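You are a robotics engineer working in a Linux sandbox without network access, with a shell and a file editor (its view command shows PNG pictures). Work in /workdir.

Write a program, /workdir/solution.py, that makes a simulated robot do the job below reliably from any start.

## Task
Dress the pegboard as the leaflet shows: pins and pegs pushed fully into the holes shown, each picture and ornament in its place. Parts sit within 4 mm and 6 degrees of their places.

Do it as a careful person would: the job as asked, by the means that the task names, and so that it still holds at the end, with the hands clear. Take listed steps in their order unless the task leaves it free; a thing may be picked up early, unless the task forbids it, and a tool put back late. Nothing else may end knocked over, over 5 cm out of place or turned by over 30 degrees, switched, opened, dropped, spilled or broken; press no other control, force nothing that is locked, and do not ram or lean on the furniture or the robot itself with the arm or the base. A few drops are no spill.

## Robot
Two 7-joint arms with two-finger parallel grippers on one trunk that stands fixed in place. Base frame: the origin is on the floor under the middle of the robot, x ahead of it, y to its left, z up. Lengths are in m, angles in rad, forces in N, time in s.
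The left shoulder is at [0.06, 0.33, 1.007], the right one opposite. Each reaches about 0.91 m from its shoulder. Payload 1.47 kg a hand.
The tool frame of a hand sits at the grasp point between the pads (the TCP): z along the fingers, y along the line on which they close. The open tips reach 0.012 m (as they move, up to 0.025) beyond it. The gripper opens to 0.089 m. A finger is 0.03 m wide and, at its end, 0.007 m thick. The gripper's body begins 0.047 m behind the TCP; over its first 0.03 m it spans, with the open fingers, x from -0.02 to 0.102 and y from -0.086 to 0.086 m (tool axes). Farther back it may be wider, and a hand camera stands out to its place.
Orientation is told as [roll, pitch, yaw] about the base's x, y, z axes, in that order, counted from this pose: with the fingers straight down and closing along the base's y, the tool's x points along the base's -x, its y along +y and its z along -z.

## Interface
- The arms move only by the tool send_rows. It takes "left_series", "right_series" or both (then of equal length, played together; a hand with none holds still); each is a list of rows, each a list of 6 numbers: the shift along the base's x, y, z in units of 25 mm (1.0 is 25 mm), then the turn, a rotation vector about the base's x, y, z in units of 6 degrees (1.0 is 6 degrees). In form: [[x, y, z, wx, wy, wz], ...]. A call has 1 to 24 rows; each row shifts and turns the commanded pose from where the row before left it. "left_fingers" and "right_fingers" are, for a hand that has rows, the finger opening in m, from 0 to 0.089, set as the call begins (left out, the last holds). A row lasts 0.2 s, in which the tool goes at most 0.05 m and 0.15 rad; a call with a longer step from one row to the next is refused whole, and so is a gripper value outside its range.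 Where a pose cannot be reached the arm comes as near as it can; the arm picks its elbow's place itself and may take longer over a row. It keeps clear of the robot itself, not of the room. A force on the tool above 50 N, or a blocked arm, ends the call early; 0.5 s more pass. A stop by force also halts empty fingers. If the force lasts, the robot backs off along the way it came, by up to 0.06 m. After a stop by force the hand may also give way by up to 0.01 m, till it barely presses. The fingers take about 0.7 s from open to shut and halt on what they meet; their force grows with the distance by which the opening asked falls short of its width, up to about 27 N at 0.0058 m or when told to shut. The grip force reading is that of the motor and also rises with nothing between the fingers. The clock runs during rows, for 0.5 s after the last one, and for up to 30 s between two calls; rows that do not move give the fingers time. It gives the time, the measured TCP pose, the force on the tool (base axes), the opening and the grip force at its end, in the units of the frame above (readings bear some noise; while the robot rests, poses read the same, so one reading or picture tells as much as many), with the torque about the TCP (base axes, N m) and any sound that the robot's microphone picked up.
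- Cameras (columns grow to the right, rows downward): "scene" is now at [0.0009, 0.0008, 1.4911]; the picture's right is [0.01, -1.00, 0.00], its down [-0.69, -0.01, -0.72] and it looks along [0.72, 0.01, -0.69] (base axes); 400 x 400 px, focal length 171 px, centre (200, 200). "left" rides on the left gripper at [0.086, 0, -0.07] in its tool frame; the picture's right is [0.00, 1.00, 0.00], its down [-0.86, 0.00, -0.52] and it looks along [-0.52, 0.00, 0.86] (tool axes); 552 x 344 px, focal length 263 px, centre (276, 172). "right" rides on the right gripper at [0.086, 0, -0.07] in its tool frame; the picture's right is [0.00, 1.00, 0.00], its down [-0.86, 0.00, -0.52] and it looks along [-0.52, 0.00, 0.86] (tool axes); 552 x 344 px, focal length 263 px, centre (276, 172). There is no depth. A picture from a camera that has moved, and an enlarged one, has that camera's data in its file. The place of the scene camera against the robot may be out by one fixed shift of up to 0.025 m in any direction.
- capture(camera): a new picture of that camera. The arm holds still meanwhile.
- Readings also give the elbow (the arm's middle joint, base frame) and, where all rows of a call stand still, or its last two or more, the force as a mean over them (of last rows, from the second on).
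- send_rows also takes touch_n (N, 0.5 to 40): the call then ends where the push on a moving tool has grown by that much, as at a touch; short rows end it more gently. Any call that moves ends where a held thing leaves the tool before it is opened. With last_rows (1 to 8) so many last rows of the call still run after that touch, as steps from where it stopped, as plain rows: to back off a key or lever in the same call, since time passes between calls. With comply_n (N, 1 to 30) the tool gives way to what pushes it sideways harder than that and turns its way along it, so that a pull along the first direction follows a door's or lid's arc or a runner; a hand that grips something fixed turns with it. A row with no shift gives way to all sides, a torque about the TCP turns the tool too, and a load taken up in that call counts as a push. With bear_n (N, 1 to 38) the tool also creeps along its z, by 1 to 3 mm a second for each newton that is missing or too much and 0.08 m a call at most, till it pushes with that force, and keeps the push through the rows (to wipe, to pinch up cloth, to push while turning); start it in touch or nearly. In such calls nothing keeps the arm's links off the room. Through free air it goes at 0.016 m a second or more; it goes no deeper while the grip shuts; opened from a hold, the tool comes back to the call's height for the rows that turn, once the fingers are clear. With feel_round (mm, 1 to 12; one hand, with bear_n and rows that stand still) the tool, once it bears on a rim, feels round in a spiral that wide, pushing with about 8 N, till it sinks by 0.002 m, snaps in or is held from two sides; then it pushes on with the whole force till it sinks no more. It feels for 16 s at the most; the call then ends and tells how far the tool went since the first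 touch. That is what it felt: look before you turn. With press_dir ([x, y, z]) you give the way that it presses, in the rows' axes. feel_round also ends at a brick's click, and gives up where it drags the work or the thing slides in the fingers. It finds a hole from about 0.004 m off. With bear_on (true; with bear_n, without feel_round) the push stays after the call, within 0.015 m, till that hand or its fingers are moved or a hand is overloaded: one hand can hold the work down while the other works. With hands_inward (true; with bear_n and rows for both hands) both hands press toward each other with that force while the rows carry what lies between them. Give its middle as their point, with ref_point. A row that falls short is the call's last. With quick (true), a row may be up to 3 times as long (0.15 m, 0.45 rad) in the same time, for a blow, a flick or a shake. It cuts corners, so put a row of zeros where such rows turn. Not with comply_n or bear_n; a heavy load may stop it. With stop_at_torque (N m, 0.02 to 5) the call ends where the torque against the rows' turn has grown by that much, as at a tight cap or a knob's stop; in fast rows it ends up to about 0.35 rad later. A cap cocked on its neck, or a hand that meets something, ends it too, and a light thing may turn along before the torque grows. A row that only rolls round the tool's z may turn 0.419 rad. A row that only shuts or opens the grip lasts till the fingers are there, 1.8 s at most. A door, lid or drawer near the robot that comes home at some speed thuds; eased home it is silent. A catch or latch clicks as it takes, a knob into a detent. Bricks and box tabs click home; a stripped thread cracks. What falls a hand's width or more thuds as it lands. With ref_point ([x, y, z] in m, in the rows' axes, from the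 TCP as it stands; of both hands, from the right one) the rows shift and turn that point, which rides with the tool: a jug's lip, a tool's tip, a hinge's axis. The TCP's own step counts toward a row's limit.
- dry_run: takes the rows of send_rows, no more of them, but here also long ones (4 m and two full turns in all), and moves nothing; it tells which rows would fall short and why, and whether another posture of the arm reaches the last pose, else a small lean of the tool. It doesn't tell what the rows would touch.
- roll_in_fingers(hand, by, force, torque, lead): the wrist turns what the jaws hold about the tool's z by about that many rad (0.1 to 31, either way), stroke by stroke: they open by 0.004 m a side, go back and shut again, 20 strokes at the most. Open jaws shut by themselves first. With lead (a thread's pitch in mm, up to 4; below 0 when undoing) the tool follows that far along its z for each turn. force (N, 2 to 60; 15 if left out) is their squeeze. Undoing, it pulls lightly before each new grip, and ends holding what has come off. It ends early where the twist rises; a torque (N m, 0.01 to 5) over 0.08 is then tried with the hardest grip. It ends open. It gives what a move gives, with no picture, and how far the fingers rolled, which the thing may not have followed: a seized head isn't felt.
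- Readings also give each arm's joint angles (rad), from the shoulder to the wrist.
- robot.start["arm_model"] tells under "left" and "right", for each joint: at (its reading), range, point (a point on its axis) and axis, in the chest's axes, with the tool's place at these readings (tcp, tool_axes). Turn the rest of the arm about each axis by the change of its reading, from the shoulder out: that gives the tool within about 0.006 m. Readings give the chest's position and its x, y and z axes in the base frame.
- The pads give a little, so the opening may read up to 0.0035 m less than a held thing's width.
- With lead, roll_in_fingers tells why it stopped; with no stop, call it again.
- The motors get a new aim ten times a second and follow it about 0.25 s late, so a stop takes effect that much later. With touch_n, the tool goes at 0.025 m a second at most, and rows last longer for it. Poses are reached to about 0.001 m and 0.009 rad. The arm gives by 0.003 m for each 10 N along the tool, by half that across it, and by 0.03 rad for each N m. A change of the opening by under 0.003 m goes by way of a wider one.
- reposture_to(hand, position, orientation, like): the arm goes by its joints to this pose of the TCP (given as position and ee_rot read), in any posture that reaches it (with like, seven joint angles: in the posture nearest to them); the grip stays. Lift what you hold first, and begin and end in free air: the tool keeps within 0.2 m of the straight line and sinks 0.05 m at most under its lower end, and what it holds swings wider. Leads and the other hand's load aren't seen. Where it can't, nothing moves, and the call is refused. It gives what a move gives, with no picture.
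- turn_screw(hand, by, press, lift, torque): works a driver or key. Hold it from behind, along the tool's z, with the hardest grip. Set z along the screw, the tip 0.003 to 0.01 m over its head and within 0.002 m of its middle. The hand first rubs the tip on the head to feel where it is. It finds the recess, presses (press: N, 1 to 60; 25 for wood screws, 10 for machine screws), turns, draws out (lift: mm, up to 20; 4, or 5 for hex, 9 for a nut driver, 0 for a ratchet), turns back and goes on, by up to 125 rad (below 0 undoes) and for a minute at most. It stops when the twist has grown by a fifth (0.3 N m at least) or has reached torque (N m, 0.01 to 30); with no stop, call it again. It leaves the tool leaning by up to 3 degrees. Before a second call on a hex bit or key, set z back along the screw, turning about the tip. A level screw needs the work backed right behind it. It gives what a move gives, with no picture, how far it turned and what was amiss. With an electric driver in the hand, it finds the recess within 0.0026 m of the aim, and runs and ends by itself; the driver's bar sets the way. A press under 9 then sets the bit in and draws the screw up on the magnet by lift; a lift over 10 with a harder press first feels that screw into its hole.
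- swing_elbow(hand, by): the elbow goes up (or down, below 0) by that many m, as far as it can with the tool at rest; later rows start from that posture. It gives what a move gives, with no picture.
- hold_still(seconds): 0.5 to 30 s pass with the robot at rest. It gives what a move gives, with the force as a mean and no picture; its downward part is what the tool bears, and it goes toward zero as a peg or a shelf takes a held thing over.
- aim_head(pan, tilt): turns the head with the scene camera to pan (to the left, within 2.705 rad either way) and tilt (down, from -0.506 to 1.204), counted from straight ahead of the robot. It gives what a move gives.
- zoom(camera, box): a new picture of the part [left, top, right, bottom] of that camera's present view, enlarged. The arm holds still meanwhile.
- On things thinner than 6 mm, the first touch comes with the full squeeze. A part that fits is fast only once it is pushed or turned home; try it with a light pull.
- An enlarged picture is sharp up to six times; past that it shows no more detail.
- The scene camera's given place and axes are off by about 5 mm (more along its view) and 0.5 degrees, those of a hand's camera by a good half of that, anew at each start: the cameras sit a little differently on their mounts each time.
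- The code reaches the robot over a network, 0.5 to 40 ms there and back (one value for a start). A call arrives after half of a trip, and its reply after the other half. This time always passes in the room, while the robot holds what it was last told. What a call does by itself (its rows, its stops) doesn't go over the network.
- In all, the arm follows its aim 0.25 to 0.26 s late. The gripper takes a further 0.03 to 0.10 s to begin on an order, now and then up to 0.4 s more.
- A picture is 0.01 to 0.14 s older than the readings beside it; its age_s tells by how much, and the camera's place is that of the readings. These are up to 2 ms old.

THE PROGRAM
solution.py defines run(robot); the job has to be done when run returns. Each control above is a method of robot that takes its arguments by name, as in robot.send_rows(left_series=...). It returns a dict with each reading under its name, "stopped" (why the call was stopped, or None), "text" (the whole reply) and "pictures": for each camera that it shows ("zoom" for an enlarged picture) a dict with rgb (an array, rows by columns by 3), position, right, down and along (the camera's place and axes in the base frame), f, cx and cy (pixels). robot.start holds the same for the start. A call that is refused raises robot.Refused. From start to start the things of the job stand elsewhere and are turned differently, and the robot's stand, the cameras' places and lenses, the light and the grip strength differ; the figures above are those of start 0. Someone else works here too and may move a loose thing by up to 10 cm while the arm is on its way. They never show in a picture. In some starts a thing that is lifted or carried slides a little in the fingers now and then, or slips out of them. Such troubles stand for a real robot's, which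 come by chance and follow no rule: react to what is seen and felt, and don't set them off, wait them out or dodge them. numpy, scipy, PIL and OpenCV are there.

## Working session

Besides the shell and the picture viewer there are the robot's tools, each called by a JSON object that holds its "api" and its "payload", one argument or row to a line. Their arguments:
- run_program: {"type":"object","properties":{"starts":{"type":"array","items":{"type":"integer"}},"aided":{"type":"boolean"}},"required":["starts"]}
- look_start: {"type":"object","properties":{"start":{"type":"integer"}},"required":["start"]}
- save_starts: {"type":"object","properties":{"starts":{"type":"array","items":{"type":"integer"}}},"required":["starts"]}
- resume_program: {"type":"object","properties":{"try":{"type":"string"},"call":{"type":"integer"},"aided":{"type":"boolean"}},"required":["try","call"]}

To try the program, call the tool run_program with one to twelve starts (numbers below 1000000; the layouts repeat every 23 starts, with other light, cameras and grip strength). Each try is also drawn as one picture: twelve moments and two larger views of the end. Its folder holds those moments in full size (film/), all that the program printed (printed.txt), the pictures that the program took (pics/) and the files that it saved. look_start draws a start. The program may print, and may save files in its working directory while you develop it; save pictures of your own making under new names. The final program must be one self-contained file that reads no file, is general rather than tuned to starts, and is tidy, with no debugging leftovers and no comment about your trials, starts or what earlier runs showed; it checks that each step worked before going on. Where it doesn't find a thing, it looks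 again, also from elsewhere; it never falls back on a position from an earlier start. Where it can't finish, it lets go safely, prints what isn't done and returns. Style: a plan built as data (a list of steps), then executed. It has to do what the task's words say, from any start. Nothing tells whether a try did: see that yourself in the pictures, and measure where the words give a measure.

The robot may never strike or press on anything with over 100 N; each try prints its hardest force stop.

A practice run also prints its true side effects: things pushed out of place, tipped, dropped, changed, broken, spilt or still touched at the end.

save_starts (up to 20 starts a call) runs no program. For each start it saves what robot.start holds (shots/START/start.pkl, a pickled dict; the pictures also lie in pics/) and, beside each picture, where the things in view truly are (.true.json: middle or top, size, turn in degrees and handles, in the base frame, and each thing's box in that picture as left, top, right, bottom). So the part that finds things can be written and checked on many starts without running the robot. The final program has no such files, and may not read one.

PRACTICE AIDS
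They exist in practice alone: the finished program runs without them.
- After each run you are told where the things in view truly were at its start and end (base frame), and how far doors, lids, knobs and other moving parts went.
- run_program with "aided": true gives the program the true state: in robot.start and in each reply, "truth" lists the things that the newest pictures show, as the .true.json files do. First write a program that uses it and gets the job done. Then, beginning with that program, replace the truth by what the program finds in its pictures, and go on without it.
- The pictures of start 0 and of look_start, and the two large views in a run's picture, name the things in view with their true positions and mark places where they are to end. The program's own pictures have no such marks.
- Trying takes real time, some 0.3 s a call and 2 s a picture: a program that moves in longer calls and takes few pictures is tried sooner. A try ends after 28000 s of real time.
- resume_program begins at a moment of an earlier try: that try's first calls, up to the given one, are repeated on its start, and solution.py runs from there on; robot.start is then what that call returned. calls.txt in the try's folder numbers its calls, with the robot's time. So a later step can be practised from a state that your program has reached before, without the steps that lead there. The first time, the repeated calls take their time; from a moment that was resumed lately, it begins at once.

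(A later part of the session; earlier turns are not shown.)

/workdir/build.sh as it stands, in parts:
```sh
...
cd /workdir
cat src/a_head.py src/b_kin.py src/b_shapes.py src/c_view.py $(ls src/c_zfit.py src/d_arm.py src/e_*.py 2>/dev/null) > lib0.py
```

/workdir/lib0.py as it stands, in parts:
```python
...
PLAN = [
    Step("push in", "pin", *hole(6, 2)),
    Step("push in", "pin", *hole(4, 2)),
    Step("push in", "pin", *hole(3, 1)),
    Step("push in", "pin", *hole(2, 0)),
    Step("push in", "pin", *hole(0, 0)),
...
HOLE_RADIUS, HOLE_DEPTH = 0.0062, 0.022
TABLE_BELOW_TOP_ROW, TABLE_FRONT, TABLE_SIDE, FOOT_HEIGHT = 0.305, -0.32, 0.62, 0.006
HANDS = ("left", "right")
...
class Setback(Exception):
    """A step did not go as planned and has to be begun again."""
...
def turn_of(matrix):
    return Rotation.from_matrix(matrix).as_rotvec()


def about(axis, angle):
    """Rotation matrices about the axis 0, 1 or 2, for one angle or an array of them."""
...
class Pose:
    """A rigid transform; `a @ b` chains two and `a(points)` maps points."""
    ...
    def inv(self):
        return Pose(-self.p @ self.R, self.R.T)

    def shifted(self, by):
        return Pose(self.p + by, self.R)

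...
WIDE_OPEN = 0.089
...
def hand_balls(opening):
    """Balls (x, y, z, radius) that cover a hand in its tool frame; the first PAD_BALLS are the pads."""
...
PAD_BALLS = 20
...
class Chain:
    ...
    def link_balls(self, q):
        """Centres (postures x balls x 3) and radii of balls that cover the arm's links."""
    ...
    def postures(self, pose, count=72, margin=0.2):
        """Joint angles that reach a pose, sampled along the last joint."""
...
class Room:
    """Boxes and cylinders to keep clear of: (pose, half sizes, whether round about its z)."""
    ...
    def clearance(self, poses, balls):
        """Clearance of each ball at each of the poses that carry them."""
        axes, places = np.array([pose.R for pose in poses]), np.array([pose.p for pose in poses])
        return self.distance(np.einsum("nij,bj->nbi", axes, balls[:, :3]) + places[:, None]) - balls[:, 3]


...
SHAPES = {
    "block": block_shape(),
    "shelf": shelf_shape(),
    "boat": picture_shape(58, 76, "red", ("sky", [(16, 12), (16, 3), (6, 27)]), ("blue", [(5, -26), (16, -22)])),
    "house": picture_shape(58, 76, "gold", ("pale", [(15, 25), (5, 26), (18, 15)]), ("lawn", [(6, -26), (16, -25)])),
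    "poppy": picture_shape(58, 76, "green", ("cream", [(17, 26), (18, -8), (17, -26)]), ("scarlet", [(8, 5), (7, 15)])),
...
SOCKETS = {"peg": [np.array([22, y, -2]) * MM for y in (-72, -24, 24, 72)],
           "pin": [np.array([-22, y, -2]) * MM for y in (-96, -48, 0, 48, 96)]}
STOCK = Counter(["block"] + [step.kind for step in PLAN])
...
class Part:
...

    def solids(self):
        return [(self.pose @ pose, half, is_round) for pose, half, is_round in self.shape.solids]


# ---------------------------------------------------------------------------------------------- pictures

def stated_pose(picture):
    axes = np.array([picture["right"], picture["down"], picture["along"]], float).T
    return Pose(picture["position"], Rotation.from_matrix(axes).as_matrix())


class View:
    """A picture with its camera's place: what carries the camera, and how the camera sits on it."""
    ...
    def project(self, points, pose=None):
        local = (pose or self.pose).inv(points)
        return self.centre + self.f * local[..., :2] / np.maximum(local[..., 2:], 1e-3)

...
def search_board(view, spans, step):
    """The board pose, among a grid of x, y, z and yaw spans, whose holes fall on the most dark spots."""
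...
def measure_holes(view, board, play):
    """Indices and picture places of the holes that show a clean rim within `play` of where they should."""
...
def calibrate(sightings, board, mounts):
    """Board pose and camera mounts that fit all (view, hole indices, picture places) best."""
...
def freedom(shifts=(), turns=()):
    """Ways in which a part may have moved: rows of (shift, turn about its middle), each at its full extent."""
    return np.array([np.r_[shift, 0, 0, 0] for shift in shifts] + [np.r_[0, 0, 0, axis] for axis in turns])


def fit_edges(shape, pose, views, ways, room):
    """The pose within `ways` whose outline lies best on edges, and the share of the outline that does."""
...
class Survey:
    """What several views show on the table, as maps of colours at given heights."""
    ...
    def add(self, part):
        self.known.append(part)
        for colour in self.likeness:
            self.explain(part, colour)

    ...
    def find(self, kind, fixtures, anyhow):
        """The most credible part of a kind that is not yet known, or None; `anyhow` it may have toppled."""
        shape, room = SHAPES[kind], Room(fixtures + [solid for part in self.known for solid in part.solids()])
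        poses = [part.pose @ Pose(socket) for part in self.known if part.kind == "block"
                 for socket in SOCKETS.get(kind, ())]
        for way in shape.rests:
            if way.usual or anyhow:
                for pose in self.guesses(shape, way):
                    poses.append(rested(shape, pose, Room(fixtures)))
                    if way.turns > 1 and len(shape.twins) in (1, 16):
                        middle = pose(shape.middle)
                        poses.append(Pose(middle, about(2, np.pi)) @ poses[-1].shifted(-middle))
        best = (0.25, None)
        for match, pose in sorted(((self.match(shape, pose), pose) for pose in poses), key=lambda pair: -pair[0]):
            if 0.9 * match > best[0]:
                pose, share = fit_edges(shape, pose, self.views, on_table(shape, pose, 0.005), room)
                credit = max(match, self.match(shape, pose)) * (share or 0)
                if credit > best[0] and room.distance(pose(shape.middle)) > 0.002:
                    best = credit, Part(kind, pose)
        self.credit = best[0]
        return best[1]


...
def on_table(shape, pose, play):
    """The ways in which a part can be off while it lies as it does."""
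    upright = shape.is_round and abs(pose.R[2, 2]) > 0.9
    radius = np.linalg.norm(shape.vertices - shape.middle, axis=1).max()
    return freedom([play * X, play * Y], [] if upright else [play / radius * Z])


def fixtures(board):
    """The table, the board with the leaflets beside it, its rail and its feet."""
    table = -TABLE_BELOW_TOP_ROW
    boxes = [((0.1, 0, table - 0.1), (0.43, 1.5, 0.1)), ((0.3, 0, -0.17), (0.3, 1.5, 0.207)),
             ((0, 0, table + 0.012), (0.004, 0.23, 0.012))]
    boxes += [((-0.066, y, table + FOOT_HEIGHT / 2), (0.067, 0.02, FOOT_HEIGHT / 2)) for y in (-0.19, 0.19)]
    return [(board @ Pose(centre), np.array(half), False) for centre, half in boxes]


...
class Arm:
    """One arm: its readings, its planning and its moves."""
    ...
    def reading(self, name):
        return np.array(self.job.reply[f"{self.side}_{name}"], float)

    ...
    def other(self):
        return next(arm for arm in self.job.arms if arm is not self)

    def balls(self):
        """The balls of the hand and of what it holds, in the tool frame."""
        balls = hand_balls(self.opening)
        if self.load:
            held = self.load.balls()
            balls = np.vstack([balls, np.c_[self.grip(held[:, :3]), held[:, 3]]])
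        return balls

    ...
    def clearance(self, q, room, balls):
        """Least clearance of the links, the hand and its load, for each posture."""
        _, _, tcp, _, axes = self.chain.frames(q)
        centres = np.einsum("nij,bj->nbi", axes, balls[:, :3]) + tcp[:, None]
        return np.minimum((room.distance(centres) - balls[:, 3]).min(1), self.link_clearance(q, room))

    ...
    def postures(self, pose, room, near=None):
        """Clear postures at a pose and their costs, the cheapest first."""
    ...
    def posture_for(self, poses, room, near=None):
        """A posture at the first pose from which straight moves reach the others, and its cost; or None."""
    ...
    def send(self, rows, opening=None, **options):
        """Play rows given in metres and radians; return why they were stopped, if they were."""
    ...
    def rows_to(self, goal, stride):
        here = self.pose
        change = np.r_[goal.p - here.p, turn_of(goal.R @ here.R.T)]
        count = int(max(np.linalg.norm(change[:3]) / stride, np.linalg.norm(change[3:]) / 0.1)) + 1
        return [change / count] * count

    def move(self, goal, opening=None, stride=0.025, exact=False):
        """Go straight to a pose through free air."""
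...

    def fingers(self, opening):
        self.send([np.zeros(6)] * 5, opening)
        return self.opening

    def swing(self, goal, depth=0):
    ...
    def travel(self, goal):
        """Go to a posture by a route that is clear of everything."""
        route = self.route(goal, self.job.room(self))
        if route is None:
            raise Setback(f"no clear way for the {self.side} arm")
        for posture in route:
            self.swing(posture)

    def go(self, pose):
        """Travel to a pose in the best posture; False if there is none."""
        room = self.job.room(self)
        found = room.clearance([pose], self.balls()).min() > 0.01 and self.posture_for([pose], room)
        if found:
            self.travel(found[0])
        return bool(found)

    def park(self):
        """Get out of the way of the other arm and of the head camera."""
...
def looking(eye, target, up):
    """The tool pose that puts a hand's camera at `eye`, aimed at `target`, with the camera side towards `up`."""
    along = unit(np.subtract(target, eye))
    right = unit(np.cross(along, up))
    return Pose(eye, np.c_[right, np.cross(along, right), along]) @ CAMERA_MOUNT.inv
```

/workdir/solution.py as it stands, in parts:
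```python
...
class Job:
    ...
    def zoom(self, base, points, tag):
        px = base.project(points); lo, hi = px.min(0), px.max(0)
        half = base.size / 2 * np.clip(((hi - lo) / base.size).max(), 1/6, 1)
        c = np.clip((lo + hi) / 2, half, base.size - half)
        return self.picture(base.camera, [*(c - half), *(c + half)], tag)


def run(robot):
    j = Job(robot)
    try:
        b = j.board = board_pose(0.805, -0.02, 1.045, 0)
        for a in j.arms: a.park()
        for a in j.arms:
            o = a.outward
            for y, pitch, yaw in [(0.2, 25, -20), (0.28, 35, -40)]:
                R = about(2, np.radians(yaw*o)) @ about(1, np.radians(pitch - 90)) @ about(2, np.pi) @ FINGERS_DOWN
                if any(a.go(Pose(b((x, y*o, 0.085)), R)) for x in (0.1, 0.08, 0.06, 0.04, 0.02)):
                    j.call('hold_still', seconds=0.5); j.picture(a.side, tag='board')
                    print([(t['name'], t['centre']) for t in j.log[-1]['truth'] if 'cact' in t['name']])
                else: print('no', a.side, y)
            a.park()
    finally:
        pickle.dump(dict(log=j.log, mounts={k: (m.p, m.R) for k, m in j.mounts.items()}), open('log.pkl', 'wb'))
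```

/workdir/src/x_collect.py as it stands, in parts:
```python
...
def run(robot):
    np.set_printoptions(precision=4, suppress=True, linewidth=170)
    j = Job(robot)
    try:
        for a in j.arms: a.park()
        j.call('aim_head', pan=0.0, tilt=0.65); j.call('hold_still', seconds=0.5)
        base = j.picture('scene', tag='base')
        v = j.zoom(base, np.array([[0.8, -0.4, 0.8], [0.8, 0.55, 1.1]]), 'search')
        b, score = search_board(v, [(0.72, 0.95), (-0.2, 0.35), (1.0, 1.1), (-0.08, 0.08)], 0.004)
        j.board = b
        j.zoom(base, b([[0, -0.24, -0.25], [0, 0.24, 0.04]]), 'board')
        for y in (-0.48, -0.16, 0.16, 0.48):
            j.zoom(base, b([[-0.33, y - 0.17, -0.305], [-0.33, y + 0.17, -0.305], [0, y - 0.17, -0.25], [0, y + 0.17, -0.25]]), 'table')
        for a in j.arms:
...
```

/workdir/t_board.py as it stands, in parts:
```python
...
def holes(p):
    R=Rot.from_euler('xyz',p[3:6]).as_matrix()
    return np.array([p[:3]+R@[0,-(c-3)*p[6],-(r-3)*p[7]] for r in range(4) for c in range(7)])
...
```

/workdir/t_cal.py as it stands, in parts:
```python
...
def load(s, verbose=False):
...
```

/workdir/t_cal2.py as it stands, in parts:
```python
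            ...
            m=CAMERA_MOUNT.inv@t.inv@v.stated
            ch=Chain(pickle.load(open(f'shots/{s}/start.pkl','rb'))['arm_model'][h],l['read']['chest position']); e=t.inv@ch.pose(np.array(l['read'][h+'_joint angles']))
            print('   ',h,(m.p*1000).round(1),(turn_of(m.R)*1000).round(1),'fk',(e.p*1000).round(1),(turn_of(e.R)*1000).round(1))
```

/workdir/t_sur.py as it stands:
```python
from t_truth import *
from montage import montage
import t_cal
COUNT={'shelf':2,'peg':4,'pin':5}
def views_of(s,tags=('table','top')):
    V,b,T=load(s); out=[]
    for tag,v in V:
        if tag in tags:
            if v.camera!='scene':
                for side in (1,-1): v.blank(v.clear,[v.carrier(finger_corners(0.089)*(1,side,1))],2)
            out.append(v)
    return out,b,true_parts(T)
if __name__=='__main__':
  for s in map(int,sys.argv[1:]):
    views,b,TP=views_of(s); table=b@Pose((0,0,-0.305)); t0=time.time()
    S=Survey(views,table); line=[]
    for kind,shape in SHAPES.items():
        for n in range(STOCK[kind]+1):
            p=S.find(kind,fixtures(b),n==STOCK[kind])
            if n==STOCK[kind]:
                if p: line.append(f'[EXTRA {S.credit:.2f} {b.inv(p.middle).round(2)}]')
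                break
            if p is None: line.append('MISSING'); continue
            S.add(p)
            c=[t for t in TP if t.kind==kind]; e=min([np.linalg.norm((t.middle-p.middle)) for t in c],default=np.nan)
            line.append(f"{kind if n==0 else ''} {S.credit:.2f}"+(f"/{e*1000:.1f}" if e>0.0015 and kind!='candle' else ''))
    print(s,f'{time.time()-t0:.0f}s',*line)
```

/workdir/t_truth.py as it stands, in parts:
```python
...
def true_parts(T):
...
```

View /workdir/v/a.png

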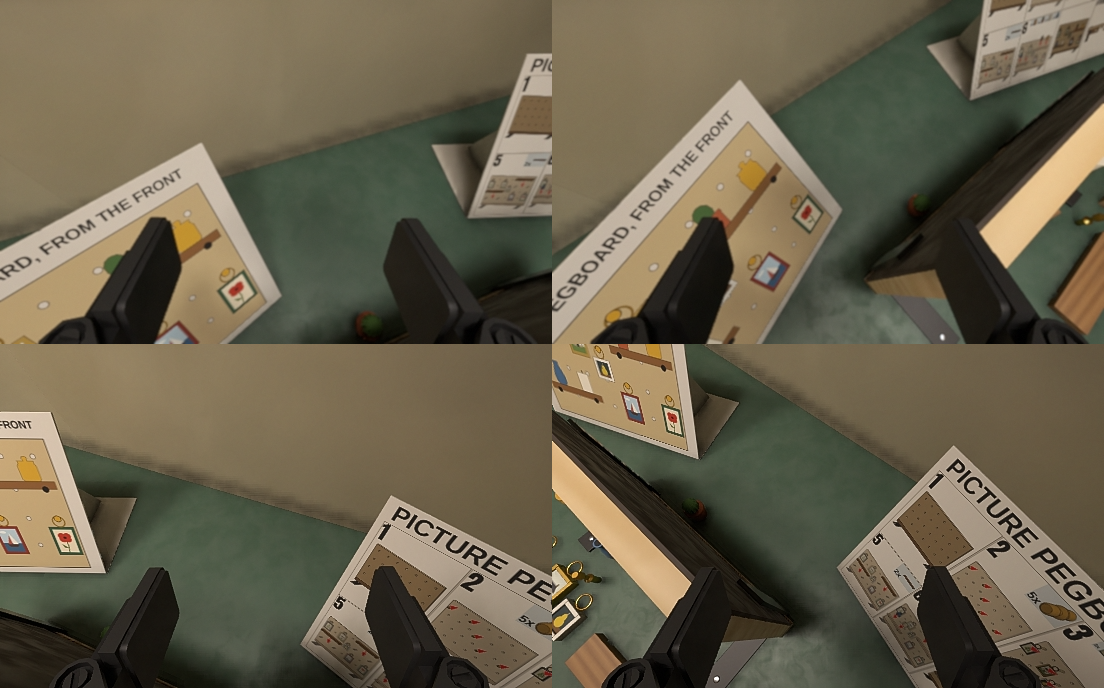

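```bash
cd /workdir
python - <<'E'
s=open('src/a_head.py').read().replace("0.305, -0.32, 0.62, 0.006","0.305, -0.3, 0.7, 0.006")
open('src/a_head.py','w').write(s)
s=open('src/c_zfit.py').read()
s=s.replace('''        poses = [part.pose @ Pose(socket) for part in self.known if part.kind == "block"
                 for socket in SOCKETS.get(kind, ())]''','''        poses = [part.pose @ Pose(socket * (side, 1, 1)) for part in self.known if part.kind == "block"
                 for socket in SOCKETS.get(kind, ()) for side in (1, -1)]''')
s=s.replace("boxes = [((0.1, 0, table - 0.1), (0.43, 1.5, 0.1))","boxes = [((0.1, 0, table - 0.1), (0.1 - TABLE_FRONT, 1.5, 0.1))")
open('src/c_zfit.py','w').write(s)
s=open('src/d_arm.py').read()
s=s.replace("held = self.load.balls()","held = self.load.shape.balls")
s=s.replace('''    def solids(self):
        """The whole arm as it stands, as obstacles for the other one."""
        centres, radii = self.chain.link_balls(self.q[None])
        pose = self.pose
''','''    def solids(self, q=None):
        """The whole arm, as it stands or in a posture, as obstacles for the other one."""
        centres, radii = self.chain.link_balls((self.q if q is None else q)[None])
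        pose = self.pose if q is None else self.chain.pose(q)
''')
s=s.replace('''    def fingers(self, opening):
        self.send([np.zeros(6)] * 5, opening)
        return self.opening
''','''    def feel(self, shift, force):
        """Move slowly until the push grows by `force`; return whether it did."""
        return bool(self.send(self.rows_to(self.pose.shifted(shift), 0.005), touch_n=force))

    def fingers(self, opening):
        self.send([np.zeros(6)] * 5, opening)
        return self.opening
''')
open('src/d_arm.py','w').write(s)
E
cat > src/e_eyes.py <<'E'
# ---------------------------------------------------------------------------------------------- what the robot knows

class Bench:
    """The robot, the board and the parts, and the looks that keep track of them."""

    def __init__(self, robot):
        self.robot, self.reply = robot, robot.start
        self.arms = [Arm(self, side) for side in HANDS]
        self.mounts = {arm.side: arm.pose.inv @ stated_pose(robot.start["pictures"][arm.side]) for arm in self.arms}
        self.mounts["scene"] = Pose()
        self.wide_views = {camera: View(camera, picture, stated_pose(picture), {camera: Pose()})
                           for camera, picture in robot.start["pictures"].items()}
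        self.board, self.parts = None, []

    def call(self, name, **arguments):
        self.reply = getattr(self.robot, name)(**arguments)
        for arm in self.arms:
            if arm.load:
                arm.load.pose = arm.pose @ arm.grip
        return self.reply

    @property
    def table(self):
        return self.board @ Pose((0, 0, -TABLE_BELOW_TOP_ROW))

    def room(self, arm=None, without=None):
        """What an arm must keep clear of; with no arm, just the things."""
        if self.board is None:
            unknown = [(Pose((1, 0, 0.5)), np.array([0.55, 2, 0.38]), False),
                       (Pose((1, 0, 0.5)), np.array([0.3, 2, 0.62]), False)]
            return Room(unknown + arm.other.solids())
        solids = fixtures(self.board) + [solid for part in self.parts if part is not without
                                         and not (arm and part is arm.load) for solid in part.solids()]
        if not self.parts:
            solids.append((self.table, np.array([0.31, 1.5, 0.1]), False))
        return Room(solids + (arm.other.solids() if arm else []))

    def over_table(self, places, ends):
        """Whether a carried part would stay over the table, as far as the ends of its way are."""
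        if not any(arm.load for arm in self.arms):
            return True
        places, ends = self.board.inv(places), self.board.inv(ends)
        return places[:, 0].min() > min(ends[:, 0].min() - 0.02, TABLE_FRONT + 0.05)

    # -- pictures

    def picture(self, camera, points=None):
        """A picture of a camera's whole view, or enlarged to show some points."""
        arm = next((arm for arm in self.arms if arm.side == camera), None)
        if points is None:
            picture = self.robot.capture(camera=camera)["pictures"][camera]
        else:
            wide = self.wide_views[camera]
            pixels = wide.project(points, arm.pose @ self.mounts[camera] if arm else wide.pose)
            low, high = pixels.min(0), pixels.max(0)
            half = wide.size / 2 * np.clip(((high - low) / wide.size).max(), 1 / 6, 1)
            centre = np.clip((low + high) / 2, half, wide.size - half)
            picture = self.robot.zoom(camera=camera, box=[*map(float, centre - half), *map(float, centre + half)])
            picture = picture["pictures"]["zoom"]
        if arm:
            return View(camera, picture, arm.pose, self.mounts, arm.opening)
        return View(camera, picture, stated_pose(picture), self.mounts)

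    def close_up(self, arm, part, margin=0.012):
        offsets = margin * np.vstack([np.eye(3), -np.eye(3)])
        return self.picture(arm.side, (part.pose(part.shape.vertices[::5])[:, None] + offsets).reshape(-1, 3))

    def view_from(self, arm, eye, target, up):
        """A hand camera's picture from a place in the board's frame, or None if it can't get there."""
        if not arm.go(looking(self.board(eye), self.board(target), up)):
            return None
        self.call("hold_still", seconds=0.5)
        return self.picture(arm.side)

    # -- the first looks

    def find_board(self):
        """Find the board with the head camera, then calibrate all three cameras on its holes."""
        for arm in self.arms:
            arm.park()
        self.call("aim_head", pan=0.0, tilt=0.65)
        self.call("hold_still", seconds=0.5)
        self.wide_views["scene"] = self.picture("scene")
        view = self.picture("scene", np.array([[0.8, -0.4, 0.8], [0.8, 0.55, 1.1]]))
        self.board, _ = search_board(view, [(0.72, 0.95), (-0.25, 0.4), (1.0, 1.1), (-0.08, 0.08)], 0.004)
        sightings = [self.sight_holes(self.picture("scene", self.board([[0, -0.24, -0.25], [0, 0.24, 0.04]])), 0.024)[1]]
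        play = 0.04
        for arm in self.arms:
            side = np.array([1, arm.outward, 1])
            for eye, target, up in [((-0.32, 0.08, -0.06), (0, 0.02, -0.08), -Z), ((-0.22, 0.2, -0.06), (0, 0, -0.1), Y),
                                    ((-0.22, 0.04, 0.03), (0, 0.08, -0.07), Z), ((-0.17, 0.1, -0.05), (0, 0.1, -0.1), -Y)]:
                if view := self.view_from(arm, eye * side, target * side, up * side):
                    seen, sighting = self.sight_holes(view, play)
                    sightings.append(sighting)
                    if play > 0.02:
                        self.board, play = seen, 0.014
            arm.park()
        sightings = [sighting for sighting in sightings if len(sighting[1]) >= 4]
        self.board, mounts, misfit = calibrate(sightings, self.board, self.mounts)
        if len(sightings) < 6 or misfit > 1.5:
            raise Setback("the board's holes do not show clearly")
        self.mounts.update(mounts)

    def sight_holes(self, view, play):
        yaw = turn_of(self.board.R)[2]
        seen, _ = search_board(view, [(c - play, c + play) for c in self.board.p] + [(yaw - 0.04, yaw + 0.04)], 0.002)
        return seen, (view, *measure_holes(view, seen, 0.005))

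    def survey(self):
        """Find all loose parts anew."""
        for arm in self.arms:
            arm.park()
        self.call("hold_still", seconds=0.5)
        views = [self.picture("scene", self.table([(x, y + dy, z) for x, z in ((-0.33, 0), (0, 0.055))
                                                   for dy in (-0.17, 0.17)])) for y in (-0.48, -0.16, 0.16, 0.48)]
        for arm in self.arms:
            arm.fingers(WIDE_OPEN)
            for y in arm.outward * np.array([0.14, 0.42]):
                views.append(self.view_from(arm, (-0.1, y, 0.07), (-0.185, y, -TABLE_BELOW_TOP_ROW), X))
            arm.park()
        survey = Survey([view for view in views if view], self.table)
        for part in self.parts:
            if part.step:
                survey.add(part)
        for anyhow in (False, True):
            for kind in SHAPES:
                while sum(part.kind == kind for part in survey.known) < STOCK[kind]:
                    part = survey.find(kind, fixtures(self.board), anyhow)
                    if part is None:
                        break
                    survey.add(part)
        self.parts = survey.known


E
cat > src/e_job.py <<'E'
# ---------------------------------------------------------------------------------------------- doing the steps

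# Each action: the part's offsets from its place (board axes) on its way in.
WAYS_IN = {
    "push in": [(-0.05, 0, 0), (-0.024, 0, 0)],
    "hang": [(-0.055, 0, 0.008), (0, 0, 0.008)],
    "lay on": [(-0.04, 0, 0.025), (-0.002, 0, 0.012)],
    "stand": [(-0.04, 0, 0.035), (0, 0, 0.012)],
}
HOVER, LIFT = 0.06, 0.07
Reach = namedtuple("Reach", "arm grasp pose opening q cost")  # an arm at a part that has this pose


class Job(Bench):
    """Plans and makes the moves for each step."""

    def place_of(self, step):
        shape = SHAPES[step.kind]
        if step.action == "push in":
            return self.board @ Pose((HOLE_DEPTH, step.y, step.z), about(1, -np.pi / 2))
        if step.action == "hang":
            return self.board @ Pose(np.array([-0.0095, step.y, step.z - 0.0079]) - shape.ring)
        return self.board @ Pose((-0.029, step.y, step.z + 0.009 * (step.action == "lay on")))

    # -- planning

    def reaches(self, arm, grasp, poses, course, room):
        """Ways for an arm to have a grasp on a part at one of some poses, with the tool on `course(tool)`."""
        found = []
        for pose in poses:
            tool = pose @ grasp.pose
            if np.linalg.norm(tool.p - arm.chain.shoulder) > 0.93:
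                continue
            stations = [tool @ Pose((0, 0, -back)) for back in (0, 0.012, 0.03, HOVER)]
            if self.hand_gap(room, course(tool), grasp.width) < 0:
                continue
            gaps = {play: self.hand_gap(room, stations, min(grasp.width + 2 * play, WIDE_OPEN))
                    for play in (0.003, 0.005, 0.008)}
            play = max(gaps, key=lambda play: min(gaps[play], play - 0.001))
            if gaps[play] < 0:
                continue
            q, cost = arm.postures(tool, room)
            if len(q):
                tightness = 250 * max(0.006 - min(gaps[play], play), 0)
                found.append(Reach(arm, grasp, pose, grasp.width + 2 * play, q[0], cost[0] + tightness))
        return sorted(found, key=lambda reach: reach.cost)

    @staticmethod
    def hand_gap(room, tools, opening):
        """By how much a hand keeps more than the least allowed distance from things."""
        gaps = room.clearance(tools, hand_balls(opening))
        return min(gaps[:, :PAD_BALLS].min() - 0.0005, gaps[:, PAD_BALLS:].min() - 0.003)

    def confirm(self, reaches, course, room, near=None):
        """The best of some reaches whose whole course the arm can follow, with its first posture."""
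        for reach in reaches[:5]:
            found = reach.arm.posture_for(course(reach.pose @ reach.grasp.pose), room, near)
            if found:
                return reach._replace(q=found[0], cost=max(reach.cost, found[1]))
        return None

    def plan_pick(self, arm, part, grasp, room):
        def course(tool):
            return [tool @ Pose((0, 0, -HOVER)), tool, tool.shifted(LIFT * Z)]

        poses = [part.pose @ twin for twin in part.shape.twins]
        return self.confirm(self.reaches(arm, grasp, poses, course, room), course, room)

    def plan_fit(self, arm, step, grasp, room, near=None):
        def course(tool):
            return [tool.shifted(self.board.R @ offset) for offset in WAYS_IN[step.action]] + [
                tool, tool @ Pose((0, 0, -HOVER))]

        poses = [self.place_of(step) @ twin for twin in SHAPES[step.kind].twins]
        if step.kind == "peg":
            poses = poses[:16]
        return self.confirm(self.reaches(arm, grasp, poses, course, room), course, room, near)

    def plan_step(self, step):
        """The cheapest (part, pick, fit) that does a step with one hand, or None."""
        best = (np.inf, None)
        loose = [part for part in self.parts if part.kind == step.kind and not part.step]
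        for grasp in sorted(SHAPES[step.kind].grasps, key=lambda grasp: grasp.cost):
            for arm in self.arms:
                if grasp.cost + 1 > best[0]:
                    return best[1]
                fit = self.plan_fit(arm, step, grasp, self.room())
                for part in loose if fit else []:
                    pick = self.plan_pick(arm, part, grasp, self.room(without=part))
                    if pick and grasp.cost + pick.cost + fit.cost < best[0]:
                        best = grasp.cost + pick.cost + fit.cost, (part, pick, fit)
        return best[1]

    # -- picking up

    def pick(self, part, reach):
        arm, grasp = reach.arm, reach.grasp
        arm.other.park()
        arm.fingers(reach.opening)
        arm.travel(reach.q)
        part.pose = reach.pose
        arm.move(part.pose @ grasp.pose @ Pose((0, 0, -HOVER)))
        view = self.picture(arm.side)
        pose, share = fit_edges(part.shape, part.pose, [view], on_table(part.shape, part.pose, 0.005),
                                self.room(without=part))
        self.note("pick", part, pose, share)
        if (share or 0) < 0.4:
            raise Setback(f"the {part.kind} is not where it was")
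        part.pose = pose
        tool = pose @ grasp.pose
        arm.move(tool @ Pose((0, 0, -0.03)), exact=True)
        if arm.feel(tool.p - arm.pose.p, 5):
            raise Setback(f"the hand met something on its way to the {part.kind}")
        arm.move(tool, exact=True)
        width = arm.fingers(0)
        self.note("width", width, grasp.width)
        if not -0.0045 < width - grasp.width < 0.002:
            raise Setback(f"the fingers did not close on the {part.kind}")
        arm.load, arm.grip = part, arm.pose.inv @ part.pose
        arm.grip = arm.grip.shifted(-arm.grip(grasp.pose.p)[1] * Y)
        arm.move(arm.pose.shifted(LIFT * Z), stride=0.012)

    def measure_grip(self, arm):
        """Look at how the part sits in the fingers."""
        part, axes = arm.load, arm.pose.R
        view = self.close_up(arm, part)
        pose, share = fit_edges(part.shape, part.pose, [view], freedom(0.008 * axes.T[[0, 2]], [0.2 * axes[:, 1]]),
                                self.room(without=part))
        self.note("grip", arm.pose.inv @ part.pose, arm.pose.inv @ pose, share)

    def bring(self, arm, pose, **options):
        """Move the held part straight to a pose."""
        arm.move(pose @ arm.grip.inv, **options)

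    def let_go(self, arm, opening):
        arm.load = None
        arm.fingers(opening)
        arm.move(arm.pose @ Pose((0, 0, -HOVER)), stride=0.012)

    # -- the four actions

    def push_in(self, arm, place):
        inward = self.board.R[:, 0]
        arm.feel(0.03 * inward, 12)
        self.note("pushed", arm)
        arm.send([np.zeros(6)] * 8, bear_n=22, press_dir=inward.tolist())
        self.note("borne", arm)

    def hang(self, arm, place):
        arm.feel(place.p + 0.008 * Z - arm.load.pose.p, 4)
        self.note("threaded", arm)
        arm.feel(-0.012 * Z, 2)
        self.note("lowered", arm)

    def lower(self, arm, place):
        arm.feel(-0.016 * Z, 2)
        self.note("lowered", arm)

    def do(self, step):
        plan = self.plan_step(step)
        if plan is None:
            raise Setback(f"no way to take a {step.kind} to its place")
        part, pick, fit = plan
        self.note("plan", step, pick, fit)
        arm = pick.arm
        self.pick(part, pick)
        arm.travel(fit.q)
        first, second = [fit.pose.shifted(self.board.R @ offset) for offset in WAYS_IN[step.action]]
        self.bring(arm, first, exact=True)
        self.measure_grip(arm)
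        if step.action != "hang":
            self.bring(arm, second, exact=True, stride=0.012)
        {"push in": self.push_in, "hang": self.hang, "lay on": self.lower, "stand": self.lower}[step.action](arm, fit.pose)
        self.let_go(arm, fit.opening)
        part.step = step
        view = self.close_up(arm, part)
        pose, share = fit_edges(part.shape, fit.pose, [view], freedom(0.006 * np.eye(3)), self.room(without=part))
        self.note("placed", part, pose, share)
        part.pose = fit.pose


E
cat > src/z_dev.py <<'E'
import pickle, traceback, time as _time
np.set_printoptions(precision=1, suppress=True, linewidth=200)
NAMES = {'peg': 'shelf peg', 'shelf': 'oak shelf', 'pin': 'picture pin', 'jar': 'urn'}
class Dev(Job):
    def __init__(self, robot):
        self.log = []; self.out = open('notes.txt', 'w'); self.truth = []; self.n = 0
        outer = self
        class Spy:
            def __getattr__(s, name):
                a = getattr(robot, name)
                if not callable(a) or name == 'Refused': return a
                def f(**k):
                    r = a(**k); outer.n += 1
                    if name in ('capture', 'zoom'): outer.truth = r.get('truth') or []
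                    if r.get('stopped'): outer.say('  stop', name, r['stopped'][:150])
                    if 'ound' in r['text'] or 'hear' in r['text']: outer.say('  sound', [l for l in r['text'].split('\n') if 'ound' in l or 'hear' in l][0][:150])
                    return r
                return f
        super().__init__(Spy())
    def say(self, *a): print(f"[{self.n} {self.reply['clock']:.0f}s]", *a, file=self.out, flush=True)
    def picture(self, camera, points=None):
        v = super().picture(camera, points)
        arm = next((a for a in self.arms if a.side == camera), None)
        self.log.append(dict(n=self.n, cam=camera, jpg=cv2.imencode('.png', v.rgb)[1], f=v.f, centre=v.centre, carrier=(v.carrier.p, v.carrier.R), opening=arm.opening if arm else None,
                             truth=self.truth, parts=[(p.kind, p.pose.p, p.pose.R, bool(p.step), bool(arm and p is arm.load)) for p in self.parts]))
        return v
    def true(self, part):
        c = [t for t in self.truth if NAMES.get(part.kind, part.kind) in t['name']]
        if not c: return 'no truth'
        t = min(c, key=lambda t: np.linalg.norm(t['centre'] - part.middle))
        return f"true-believed {(t['centre'] - part.middle) * 1000} yaw {t['yaw']} tilt {t['tilt']}"
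    def note(self, what, *a):
        if what == 'plan':
            s, p, f = a; t = p.pose @ p.grasp.pose; u = f.pose @ f.grasp.pose
            self.say('PLAN', s.kind, round(s.y, 3), round(s.z, 3), p.arm.side, 'cost', np.array([p.grasp.cost, p.cost, f.cost]), 'open', round(p.opening * 1000), 'z,x', t.R[:, 2], t.R[:, 0], u.R[:, 2], u.R[:, 0])
        elif what in ('pick', 'placed'):
            part, pose, share = a; new = Part(part.kind, pose)
            self.say(' ', what, (new.middle - part.middle) * 1000, 'share', share and round(share, 2), self.true(new))
        elif what == 'grip':
            old, new, share = a; part = next(x.load for x in self.arms if x.load); m = part.shape.middle
            self.say('  grip', (new(m) - old(m)) * 1000, np.degrees(turn_of(new.R @ old.R.T)), share and round(share, 2), self.true(part))
        elif a and isinstance(a[0], Arm):
            arm = a[0]; self.say(' ', what, 'off', (arm.load.pose.p - self.place_of(self.step).p) * 1000 if arm.load else '', 'F', arm.reading('wrist_force'), 'w', round(arm.opening * 1000, 1))
        else: self.say(' ', what, *[round(x * 1000, 1) if isinstance(x, float) else x for x in a])
    def do(self, step):
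        self.step = step
        return super().do(step)
    def save(self):
        pickle.dump(dict(log=self.log, board=(self.board.p, self.board.R), mounts={k: (m.p, m.R) for k, m in self.mounts.items()}), open('log.pkl', 'wb'))

def run(robot):
    j = Dev(robot)
    try:
        j.find_board(); j.survey()
        j.say(Counter(p.kind for p in j.parts))
        for step in PLAN:
            if step.action in ('lay on', 'stand'): continue
            try: j.do(step)
            except Setback as e:
                j.say('SETBACK', e); print('SETBACK', step, e)
                if 'no way' not in str(e): break
    except Exception:
        j.say(traceback.format_exc()); print(traceback.format_exc()[-600:])
    finally:
        j.save()
E
sed -i 's#^cat src/a_head.py.*#cat src/a_head.py src/b_kin.py src/b_shapes.py src/c_view.py src/c_zfit.py src/d_arm.py src/e_eyes.py src/e_job.py > lib0.py; cat lib0.py src/z_dev.py > solution.py#' build.sh; ./build.sh
cat > t_plan.py <<'E'
from t_truth import *
import types
def offline(s):
    st=pickle.load(open(f'shots/{s}/start.pkl','rb')); j=Job(types.SimpleNamespace(start=st))
    V,b,T=load(s); j.board=b; j.parts=true_parts(T)
    cache=f'v/parts{s}.pkl'
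    if not os.path.exists(cache):
        import t_sur
        views,b,TP=t_sur.views_of(s); S=Survey(views,j.table)
        for kind in SHAPES:
            for n in range(STOCK[kind]):
                p=S.find(kind,fixtures(b),False)
                if p: S.add(p)
        pickle.dump([(p.kind,p.pose.p,p.pose.R) for p in S.known],open(cache,'wb'))
    j.parts=[Part(k,Pose(p,R)) for k,p,R in pickle.load(open(cache,'rb'))]
    return j
if __name__=='__main__':
  for s in map(int,sys.argv[1:]):
    j=offline(s); line=[]; t0=time.time()
    for step in PLAN:
        plan=j.plan_step(step)
        if plan is None:
            line.append(step.kind.upper()+'!'); part=next((p for p in j.parts if p.kind==step.kind and not p.step),None)
            if part is None: continue
        else:
            part,p,f=plan; line.append(f'{step.kind}:{p.arm.side[0]}{p.grasp.cost:.1f}/{p.cost:.1f}/{f.cost:.1f}')
        part.step=step; part.pose=j.place_of(step)
    print(s,f'{time.time()-t0:.0f}s',*line,flush=True)
E
export OMP_NUM_THREADS=1; (timeout 550 python t_plan.py 0 2 > /tmp/a.txt 2>&1 & timeout 550 python t_plan.py 9 6 > /tmp/b.txt 2>&1; wait); cat /tmp/a.txt /tmp/b.txt
```

```text
0 12s pin:r0.1/0.3/0.4 pin:r0.0/0.3/0.4 pin:r0.0/0.3/0.4 pin:r0.1/0.4/0.4 pin:l0.6/0.6/0.5 poppy:l0.5/0.9/2.4 boat:l0.0/0.5/1.1 pear:l0.0/0.7/0.9 house:l0.3/0.5/0.9 fern:l0.3/0.4/1.6 peg:r0.1/0.2/0.4 peg:r0.0/0.2/0.4 peg:r0.1/0.3/0.6 peg:l0.6/1.1/0.4 SHELF! SHELF! vase:l0.2/0.6/0.4 candle:r0.0/0.4/1.2 cactus:l0.0/0.4/0.6 jar:l0.0/1.1/1.7
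2 12s pin:r0.1/0.3/0.5 pin:r0.0/0.3/0.7 pin:r0.0/0.4/0.4 PIN! PIN! POPPY! boat:l0.0/0.5/1.9 pear:l0.0/0.7/0.9 house:l0.0/0.6/0.8 fern:l0.3/0.4/0.9 peg:r0.1/0.3/0.4 peg:r0.0/0.3/0.7 peg:r0.0/0.3/0.5 peg:r0.1/0.3/0.7 SHELF! SHELF! vase:l0.2/0.6/0.4 CANDLE! cactus:l0.0/0.4/1.7 jar:r0.2/1.3/0.4
9 9s pin:l0.0/0.3/0.4 pin:l0.1/0.3/0.4 pin:l0.1/0.3/0.4 pin:l0.3/0.7/0.4 pin:l0.3/0.8/0.4 poppy:l0.3/0.5/0.9 boat:l0.0/0.6/1.5 pear:l0.3/0.7/1.5 house:l0.3/0.5/1.9 fern:l0.3/0.5/1.7 peg:l0.0/0.3/0.4 peg:r0.0/0.2/0.7 peg:l0.3/0.4/0.4 peg:l0.1/0.4/0.5 SHELF! SHELF! vase:l0.2/0.6/0.5 CANDLE! cactus:l0.0/0.5/0.6 jar:l0.2/1.0/0.3
6 9s pin:r0.1/0.3/0.4 pin:l0.0/0.2/0.6 pin:r0.0/0.3/0.4 pin:r0.0/0.4/0.4 pin:r0.1/0.3/0.8 POPPY! boat:l0.3/0.4/1.3 pear:l0.0/1.3/0.8 house:l0.0/0.5/0.9 fern:l0.3/0.4/1.1 peg:r0.1/0.3/0.4 peg:r0.0/0.3/0.4 peg:r0.0/0.3/0.6 peg:r0.1/0.3/1.1 SHELF! SHELF! vase:l0.2/0.6/0.4 candle:r0.2/0.4/0.6 CACTUS! jar:l0.3/0.5/1.6
```

{"api": "run_program", "payload": {
  "starts": [0],
  "aided": true
}}

```text
start 0: the program ran to its end; ended at 319 s after 209 calls; force stops 0; side effects: none; picture: runs/015_start0/film.png
truly, at the start (base frame, m): black shelf peg middle [0.59, -0.195, 0.794], turned -87.0 degrees; black shelf peg middle [0.592, -0.243, 0.794], turned -87.0 degrees; black shelf peg middle [0.595, -0.291, 0.794], turned -87.0 degrees; black shelf peg middle [0.597, -0.339, 0.794], turned -87.0 degrees; little oak shelf middle [0.563, -0.031, 0.749], turned -97.0 degrees; little oak shelf middle [0.665, -0.034, 0.749], turned -88.0 degrees; brass picture pin middle [0.725, -0.064, 0.766], turned -101.0 degrees; black-framed fern miniature middle [0.607, 0.362, 0.748], turned -106.0 degrees; brass picture pin middle [0.74, -0.128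, 0.766], turned -72.0 degrees; gold-framed house miniature middle [0.596, 0.196, 0.748], turned -88.0 degrees; brass picture pin middle [0.554, -0.365, 0.778], turned 132.0 degrees; white-framed pear miniature middle [0.584, 0.117, 0.748], turned -90.0 degrees; brass picture pin middle [0.649, -0.288, 0.766], turned 159.0 degrees; red-framed boat miniature middle [0.583, 0.48, 0.748], turned -89.0 degrees; brass picture pin middle [0.563, -0.461, 0.766], turned -142.0 degrees; green-framed poppy miniature middle [0.601, 0.275, 0.748], turned -90.0 degrees
truly, at the end (base frame, m): little oak shelf middle [0.563, -0.031, 0.749], turned -97.0 degrees; little oak shelf middle [0.665, -0.034, 0.749], turned -88.0 degrees; black-framed fern miniature middle [0.607, 0.362, 0.748], turned -106.0 degrees; brass picture pin middle [0.8, 0.225, 1.044], turned 89.0 degrees; gold-framed house miniature middle [0.596, 0.196, 0.748], turned -88.0 degrees; white-framed pear miniature middle [0.584, 0.117, 0.748], turned -90.0 degrees; red-framed boat miniature middle [0.583, 0.48, 0.748], turned -89.0 degrees; green-framed poppy miniature middle [0.607, 0.282, 0.748], turned -91.0 degrees; little blue vase middle [0.686, 0.116, 0.77], turned -49.0 degrees; little cream candle middle [0.704, -0.382, 0.764], turned 158.0 degrees; little potted cactus middle [0.697, 0.448, 0.77], turned 50.0 degrees; layout leaflet middle [0.973, 0.486, 0.873], turned -81.0 degrees
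SETBACK Step(action='hang', kind='poppy', y=-0.195, z=-0.14) the left arm was stopped: stopped in row 8 (left hand): the held thing left the tool; the commanded pose is now the measured one
```

```bash
cd /workdir && cut -c1-220 runs/015_start0/notes.txt | head -70
```

```text
[57 84s] Counter({'pin': 5, 'peg': 4, 'shelf': 2, 'block': 1, 'boat': 1, 'house': 1, 'poppy': 1, 'fern': 1, 'pear': 1, 'vase': 1, 'candle': 1, 'cactus': 1, 'jar': 1})
[57 84s] PLAN pin -0.195 -0.14 right cost [0.1 0.3 0.6] open 30 z,x [ 0.2  0.2 -1. ] [0.6 0.7 0.3] [ 1.  -0.1 -0.2] [-0.3 -0.4 -0.9]
[61 104s]   pick [-0.1 -0.1  0. ] share 0.88 true-believed [ 0.1 -0.2 -0.7] yaw 132.0 tilt 0
[65 110s]   width 13.6 14.0
[73 122s]   grip [-0.4  0.   0.4] [ 0.  -0.2 -0. ] 0.89 true-believed [ 0.3 -0.1 -0.4] yaw -90.0 tilt 90
[77 126s]   stop send_rows stopped in row 7 (right hand): the force on the tool changed by as much as was asked; the commanded pose now lies on the row's line, as far along as t
[77 128s]   pushed off [-0.1  0.5 -0.6] F [-0.9 -1.  -0.2] w 13.6
[78 130s]   borne off [ 4.6  0.6 -1.4] F [-19.2  -4.6   3.4] w 13.6
[82 135s]   placed [-5.  -0.6 -0.4] share 0.76 true-believed [-0.  -0.2  0.5] yaw -91.0 tilt 92
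[82 135s] PLAN pin -0.065 -0.14 right cost [0.  0.3 0.2] open 30 z,x [ 0.  0. -1.] [-0.  1.  0.] [ 1.  0. -0.] [ 0.  -0.7 -0.7]
[87 142s]   pick [ 0.2 -0.4  0. ] share 0.76 true-believed [-0.   0.2 -0.7] yaw -142.0 tilt 0
[94 152s]   width 13.4 14.0
[101 161s]   grip [-0.7  0.   0.3] [-0.  -0.4 -0. ] 0.88 true-believed [-0.5  0.1 -0.4] yaw -94.0 tilt 91
[105 165s]   stop send_rows stopped in row 7 (right hand): the force on the tool changed by as much as was asked; the commanded pose now lies on the row's line, as far along as t
[105 167s]   pushed off [ 0.1 -0.2 -0.3] F [-1.6 -0.1  0.1] w 13.4
[106 169s]   borne off [ 5.7  0.8 -0.6] F [-18.9  -3.5   4.3] w 13.4
[110 175s]   placed [-5.7 -0.8 -1.1] share 0.68 true-believed [-0.3 -0.2  0.5] yaw -102.0 tilt 92
[110 175s] PLAN pin 0.0 -0.07 right cost [0.  0.4 0.1] open 30 z,x [ 0.  0. -1.] [-0.9  0.4  0. ] [ 1.  0. -0.] [ 0.  -0.4 -0.9]
[115 182s]   pick [ 0.1 -0.1  0. ] share 0.71 true-believed [-0.   0.2 -0.7] yaw 159.0 tilt 0
[123 193s]   width 14.1 14.0
[130 202s]   grip [-0.7  0.   0.5] [ 0.  -0.4 -0. ] 0.93 true-believed [ 0.1  0.3 -0.5] yaw -90.0 tilt 90
[134 205s]   stop send_rows stopped in row 7 (right hand): the force on the tool changed by as much as was asked; the commanded pose now lies on the row's line, as far along as t
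[134 208s]   pushed off [ 0.   0.5 -0.4] F [-1.5  0.5  0.5] w 13.6
[135 210s]   borne off [7.5 0.9 0.6] F [-18.3  -6.1   1.7] w 13.6
[139 215s]   placed [-7.3 -0.5 -1.4] share 0.75 true-believed [-0.5 -0.5  0.8] yaw -87.0 tilt 92
[139 215s] PLAN pin 0.065 0.0 right cost [0.1 0.5 0.1] open 30 z,x [ 0.1  0.2 -1. ] [0.4 0.9 0.3] [ 1.   0.1 -0.2] [-0.3  0.4 -0.9]
[144 222s]   pick [ 0. -0.  0.] share 0.67 true-believed [-0.  -0.  -0.7] yaw -101.0 tilt 0
[152 233s]   width 13.5 14.0
[159 242s]   grip [-0.5 -0.   0.1] [ 0.  -0.4 -0. ] 0.89 true-believed [ 0.2 -0.2  0.2] yaw -92.0 tilt 90
[163 246s]   stop send_rows stopped in row 7 (right hand): the force on the tool changed by as much as was asked; the commanded pose now lies on the row's line, as far along as t
[163 248s]   pushed off [0.  0.9 0.4] F [-0.4 -0.5 -0.8] w 13.5
[164 250s]   borne off [ 5.7  1.4 -0.6] F [-19.7  -8.   -0.8] w 13.5
[168 256s]   placed [-6.1 -0.1 -1.3] share 0.75 true-believed [ 0.1 -0.2  0.6] yaw -104.0 tilt 92
[168 256s] PLAN pin 0.195 0.0 left cost [0.6 0.9 0.3] open 30 z,x [ 0.7 -0.3 -0.7] [-0.7  0.3 -0.7] [ 0.7  0.3 -0.7] [ 0.7 -0.3  0.7]
[174 268s]   pick [0.1 0.  0. ] share 0.66 true-believed [-0.2 -0.2 -0.7] yaw -72.0 tilt 0
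[179 276s]   width 14.1 14.0
[186 286s]   grip [-0.4  0.   1.5] [0.  0.7 0. ] 0.81 true-believed [0.5 0.1 0. ] yaw 90.0 tilt 90
[190 290s]   stop send_rows stopped in row 7 (left hand): the force on the tool changed by as much as was asked; the commanded pose now lies on the row's line, as far along as th
[190 292s]   pushed off [-0.2  0.5 -0.2] F [-1.   0.2 -0.1] w 14.1
[191 294s]   borne off [ 2.7  0.6 -0.6] F [-20.    1.1   0.3] w 13.6
[195 300s]   placed [-2.6 -0.2 -1.7] share 0.86 true-believed [-0.4 -0.2  0.7] yaw 89.0 tilt 92
[195 300s] PLAN poppy -0.195 -0.14 left cost [0.3 0.6 2. ] open 68 z,x [-0.1 -0.  -1. ] [ 1.   0.  -0.1] [ 1.   0.  -0.1] [0.1 0.  1. ]
[200 305s]   pick [ 0.2 -0.2  0. ] share 0.64 true-believed [ 0.4  0.1 -0.2] yaw -90.0 tilt 90
[208 316s]   width 58.0 58.0
[209 316s]   stop send_rows stopped in row 8 (left hand): the held thing left the tool; the commanded pose is now the measured one
[209 319s] SETBACK the left arm was stopped: stopped in row 8 (left hand): the held thing left the tool; the commanded pose is now the measured one
```

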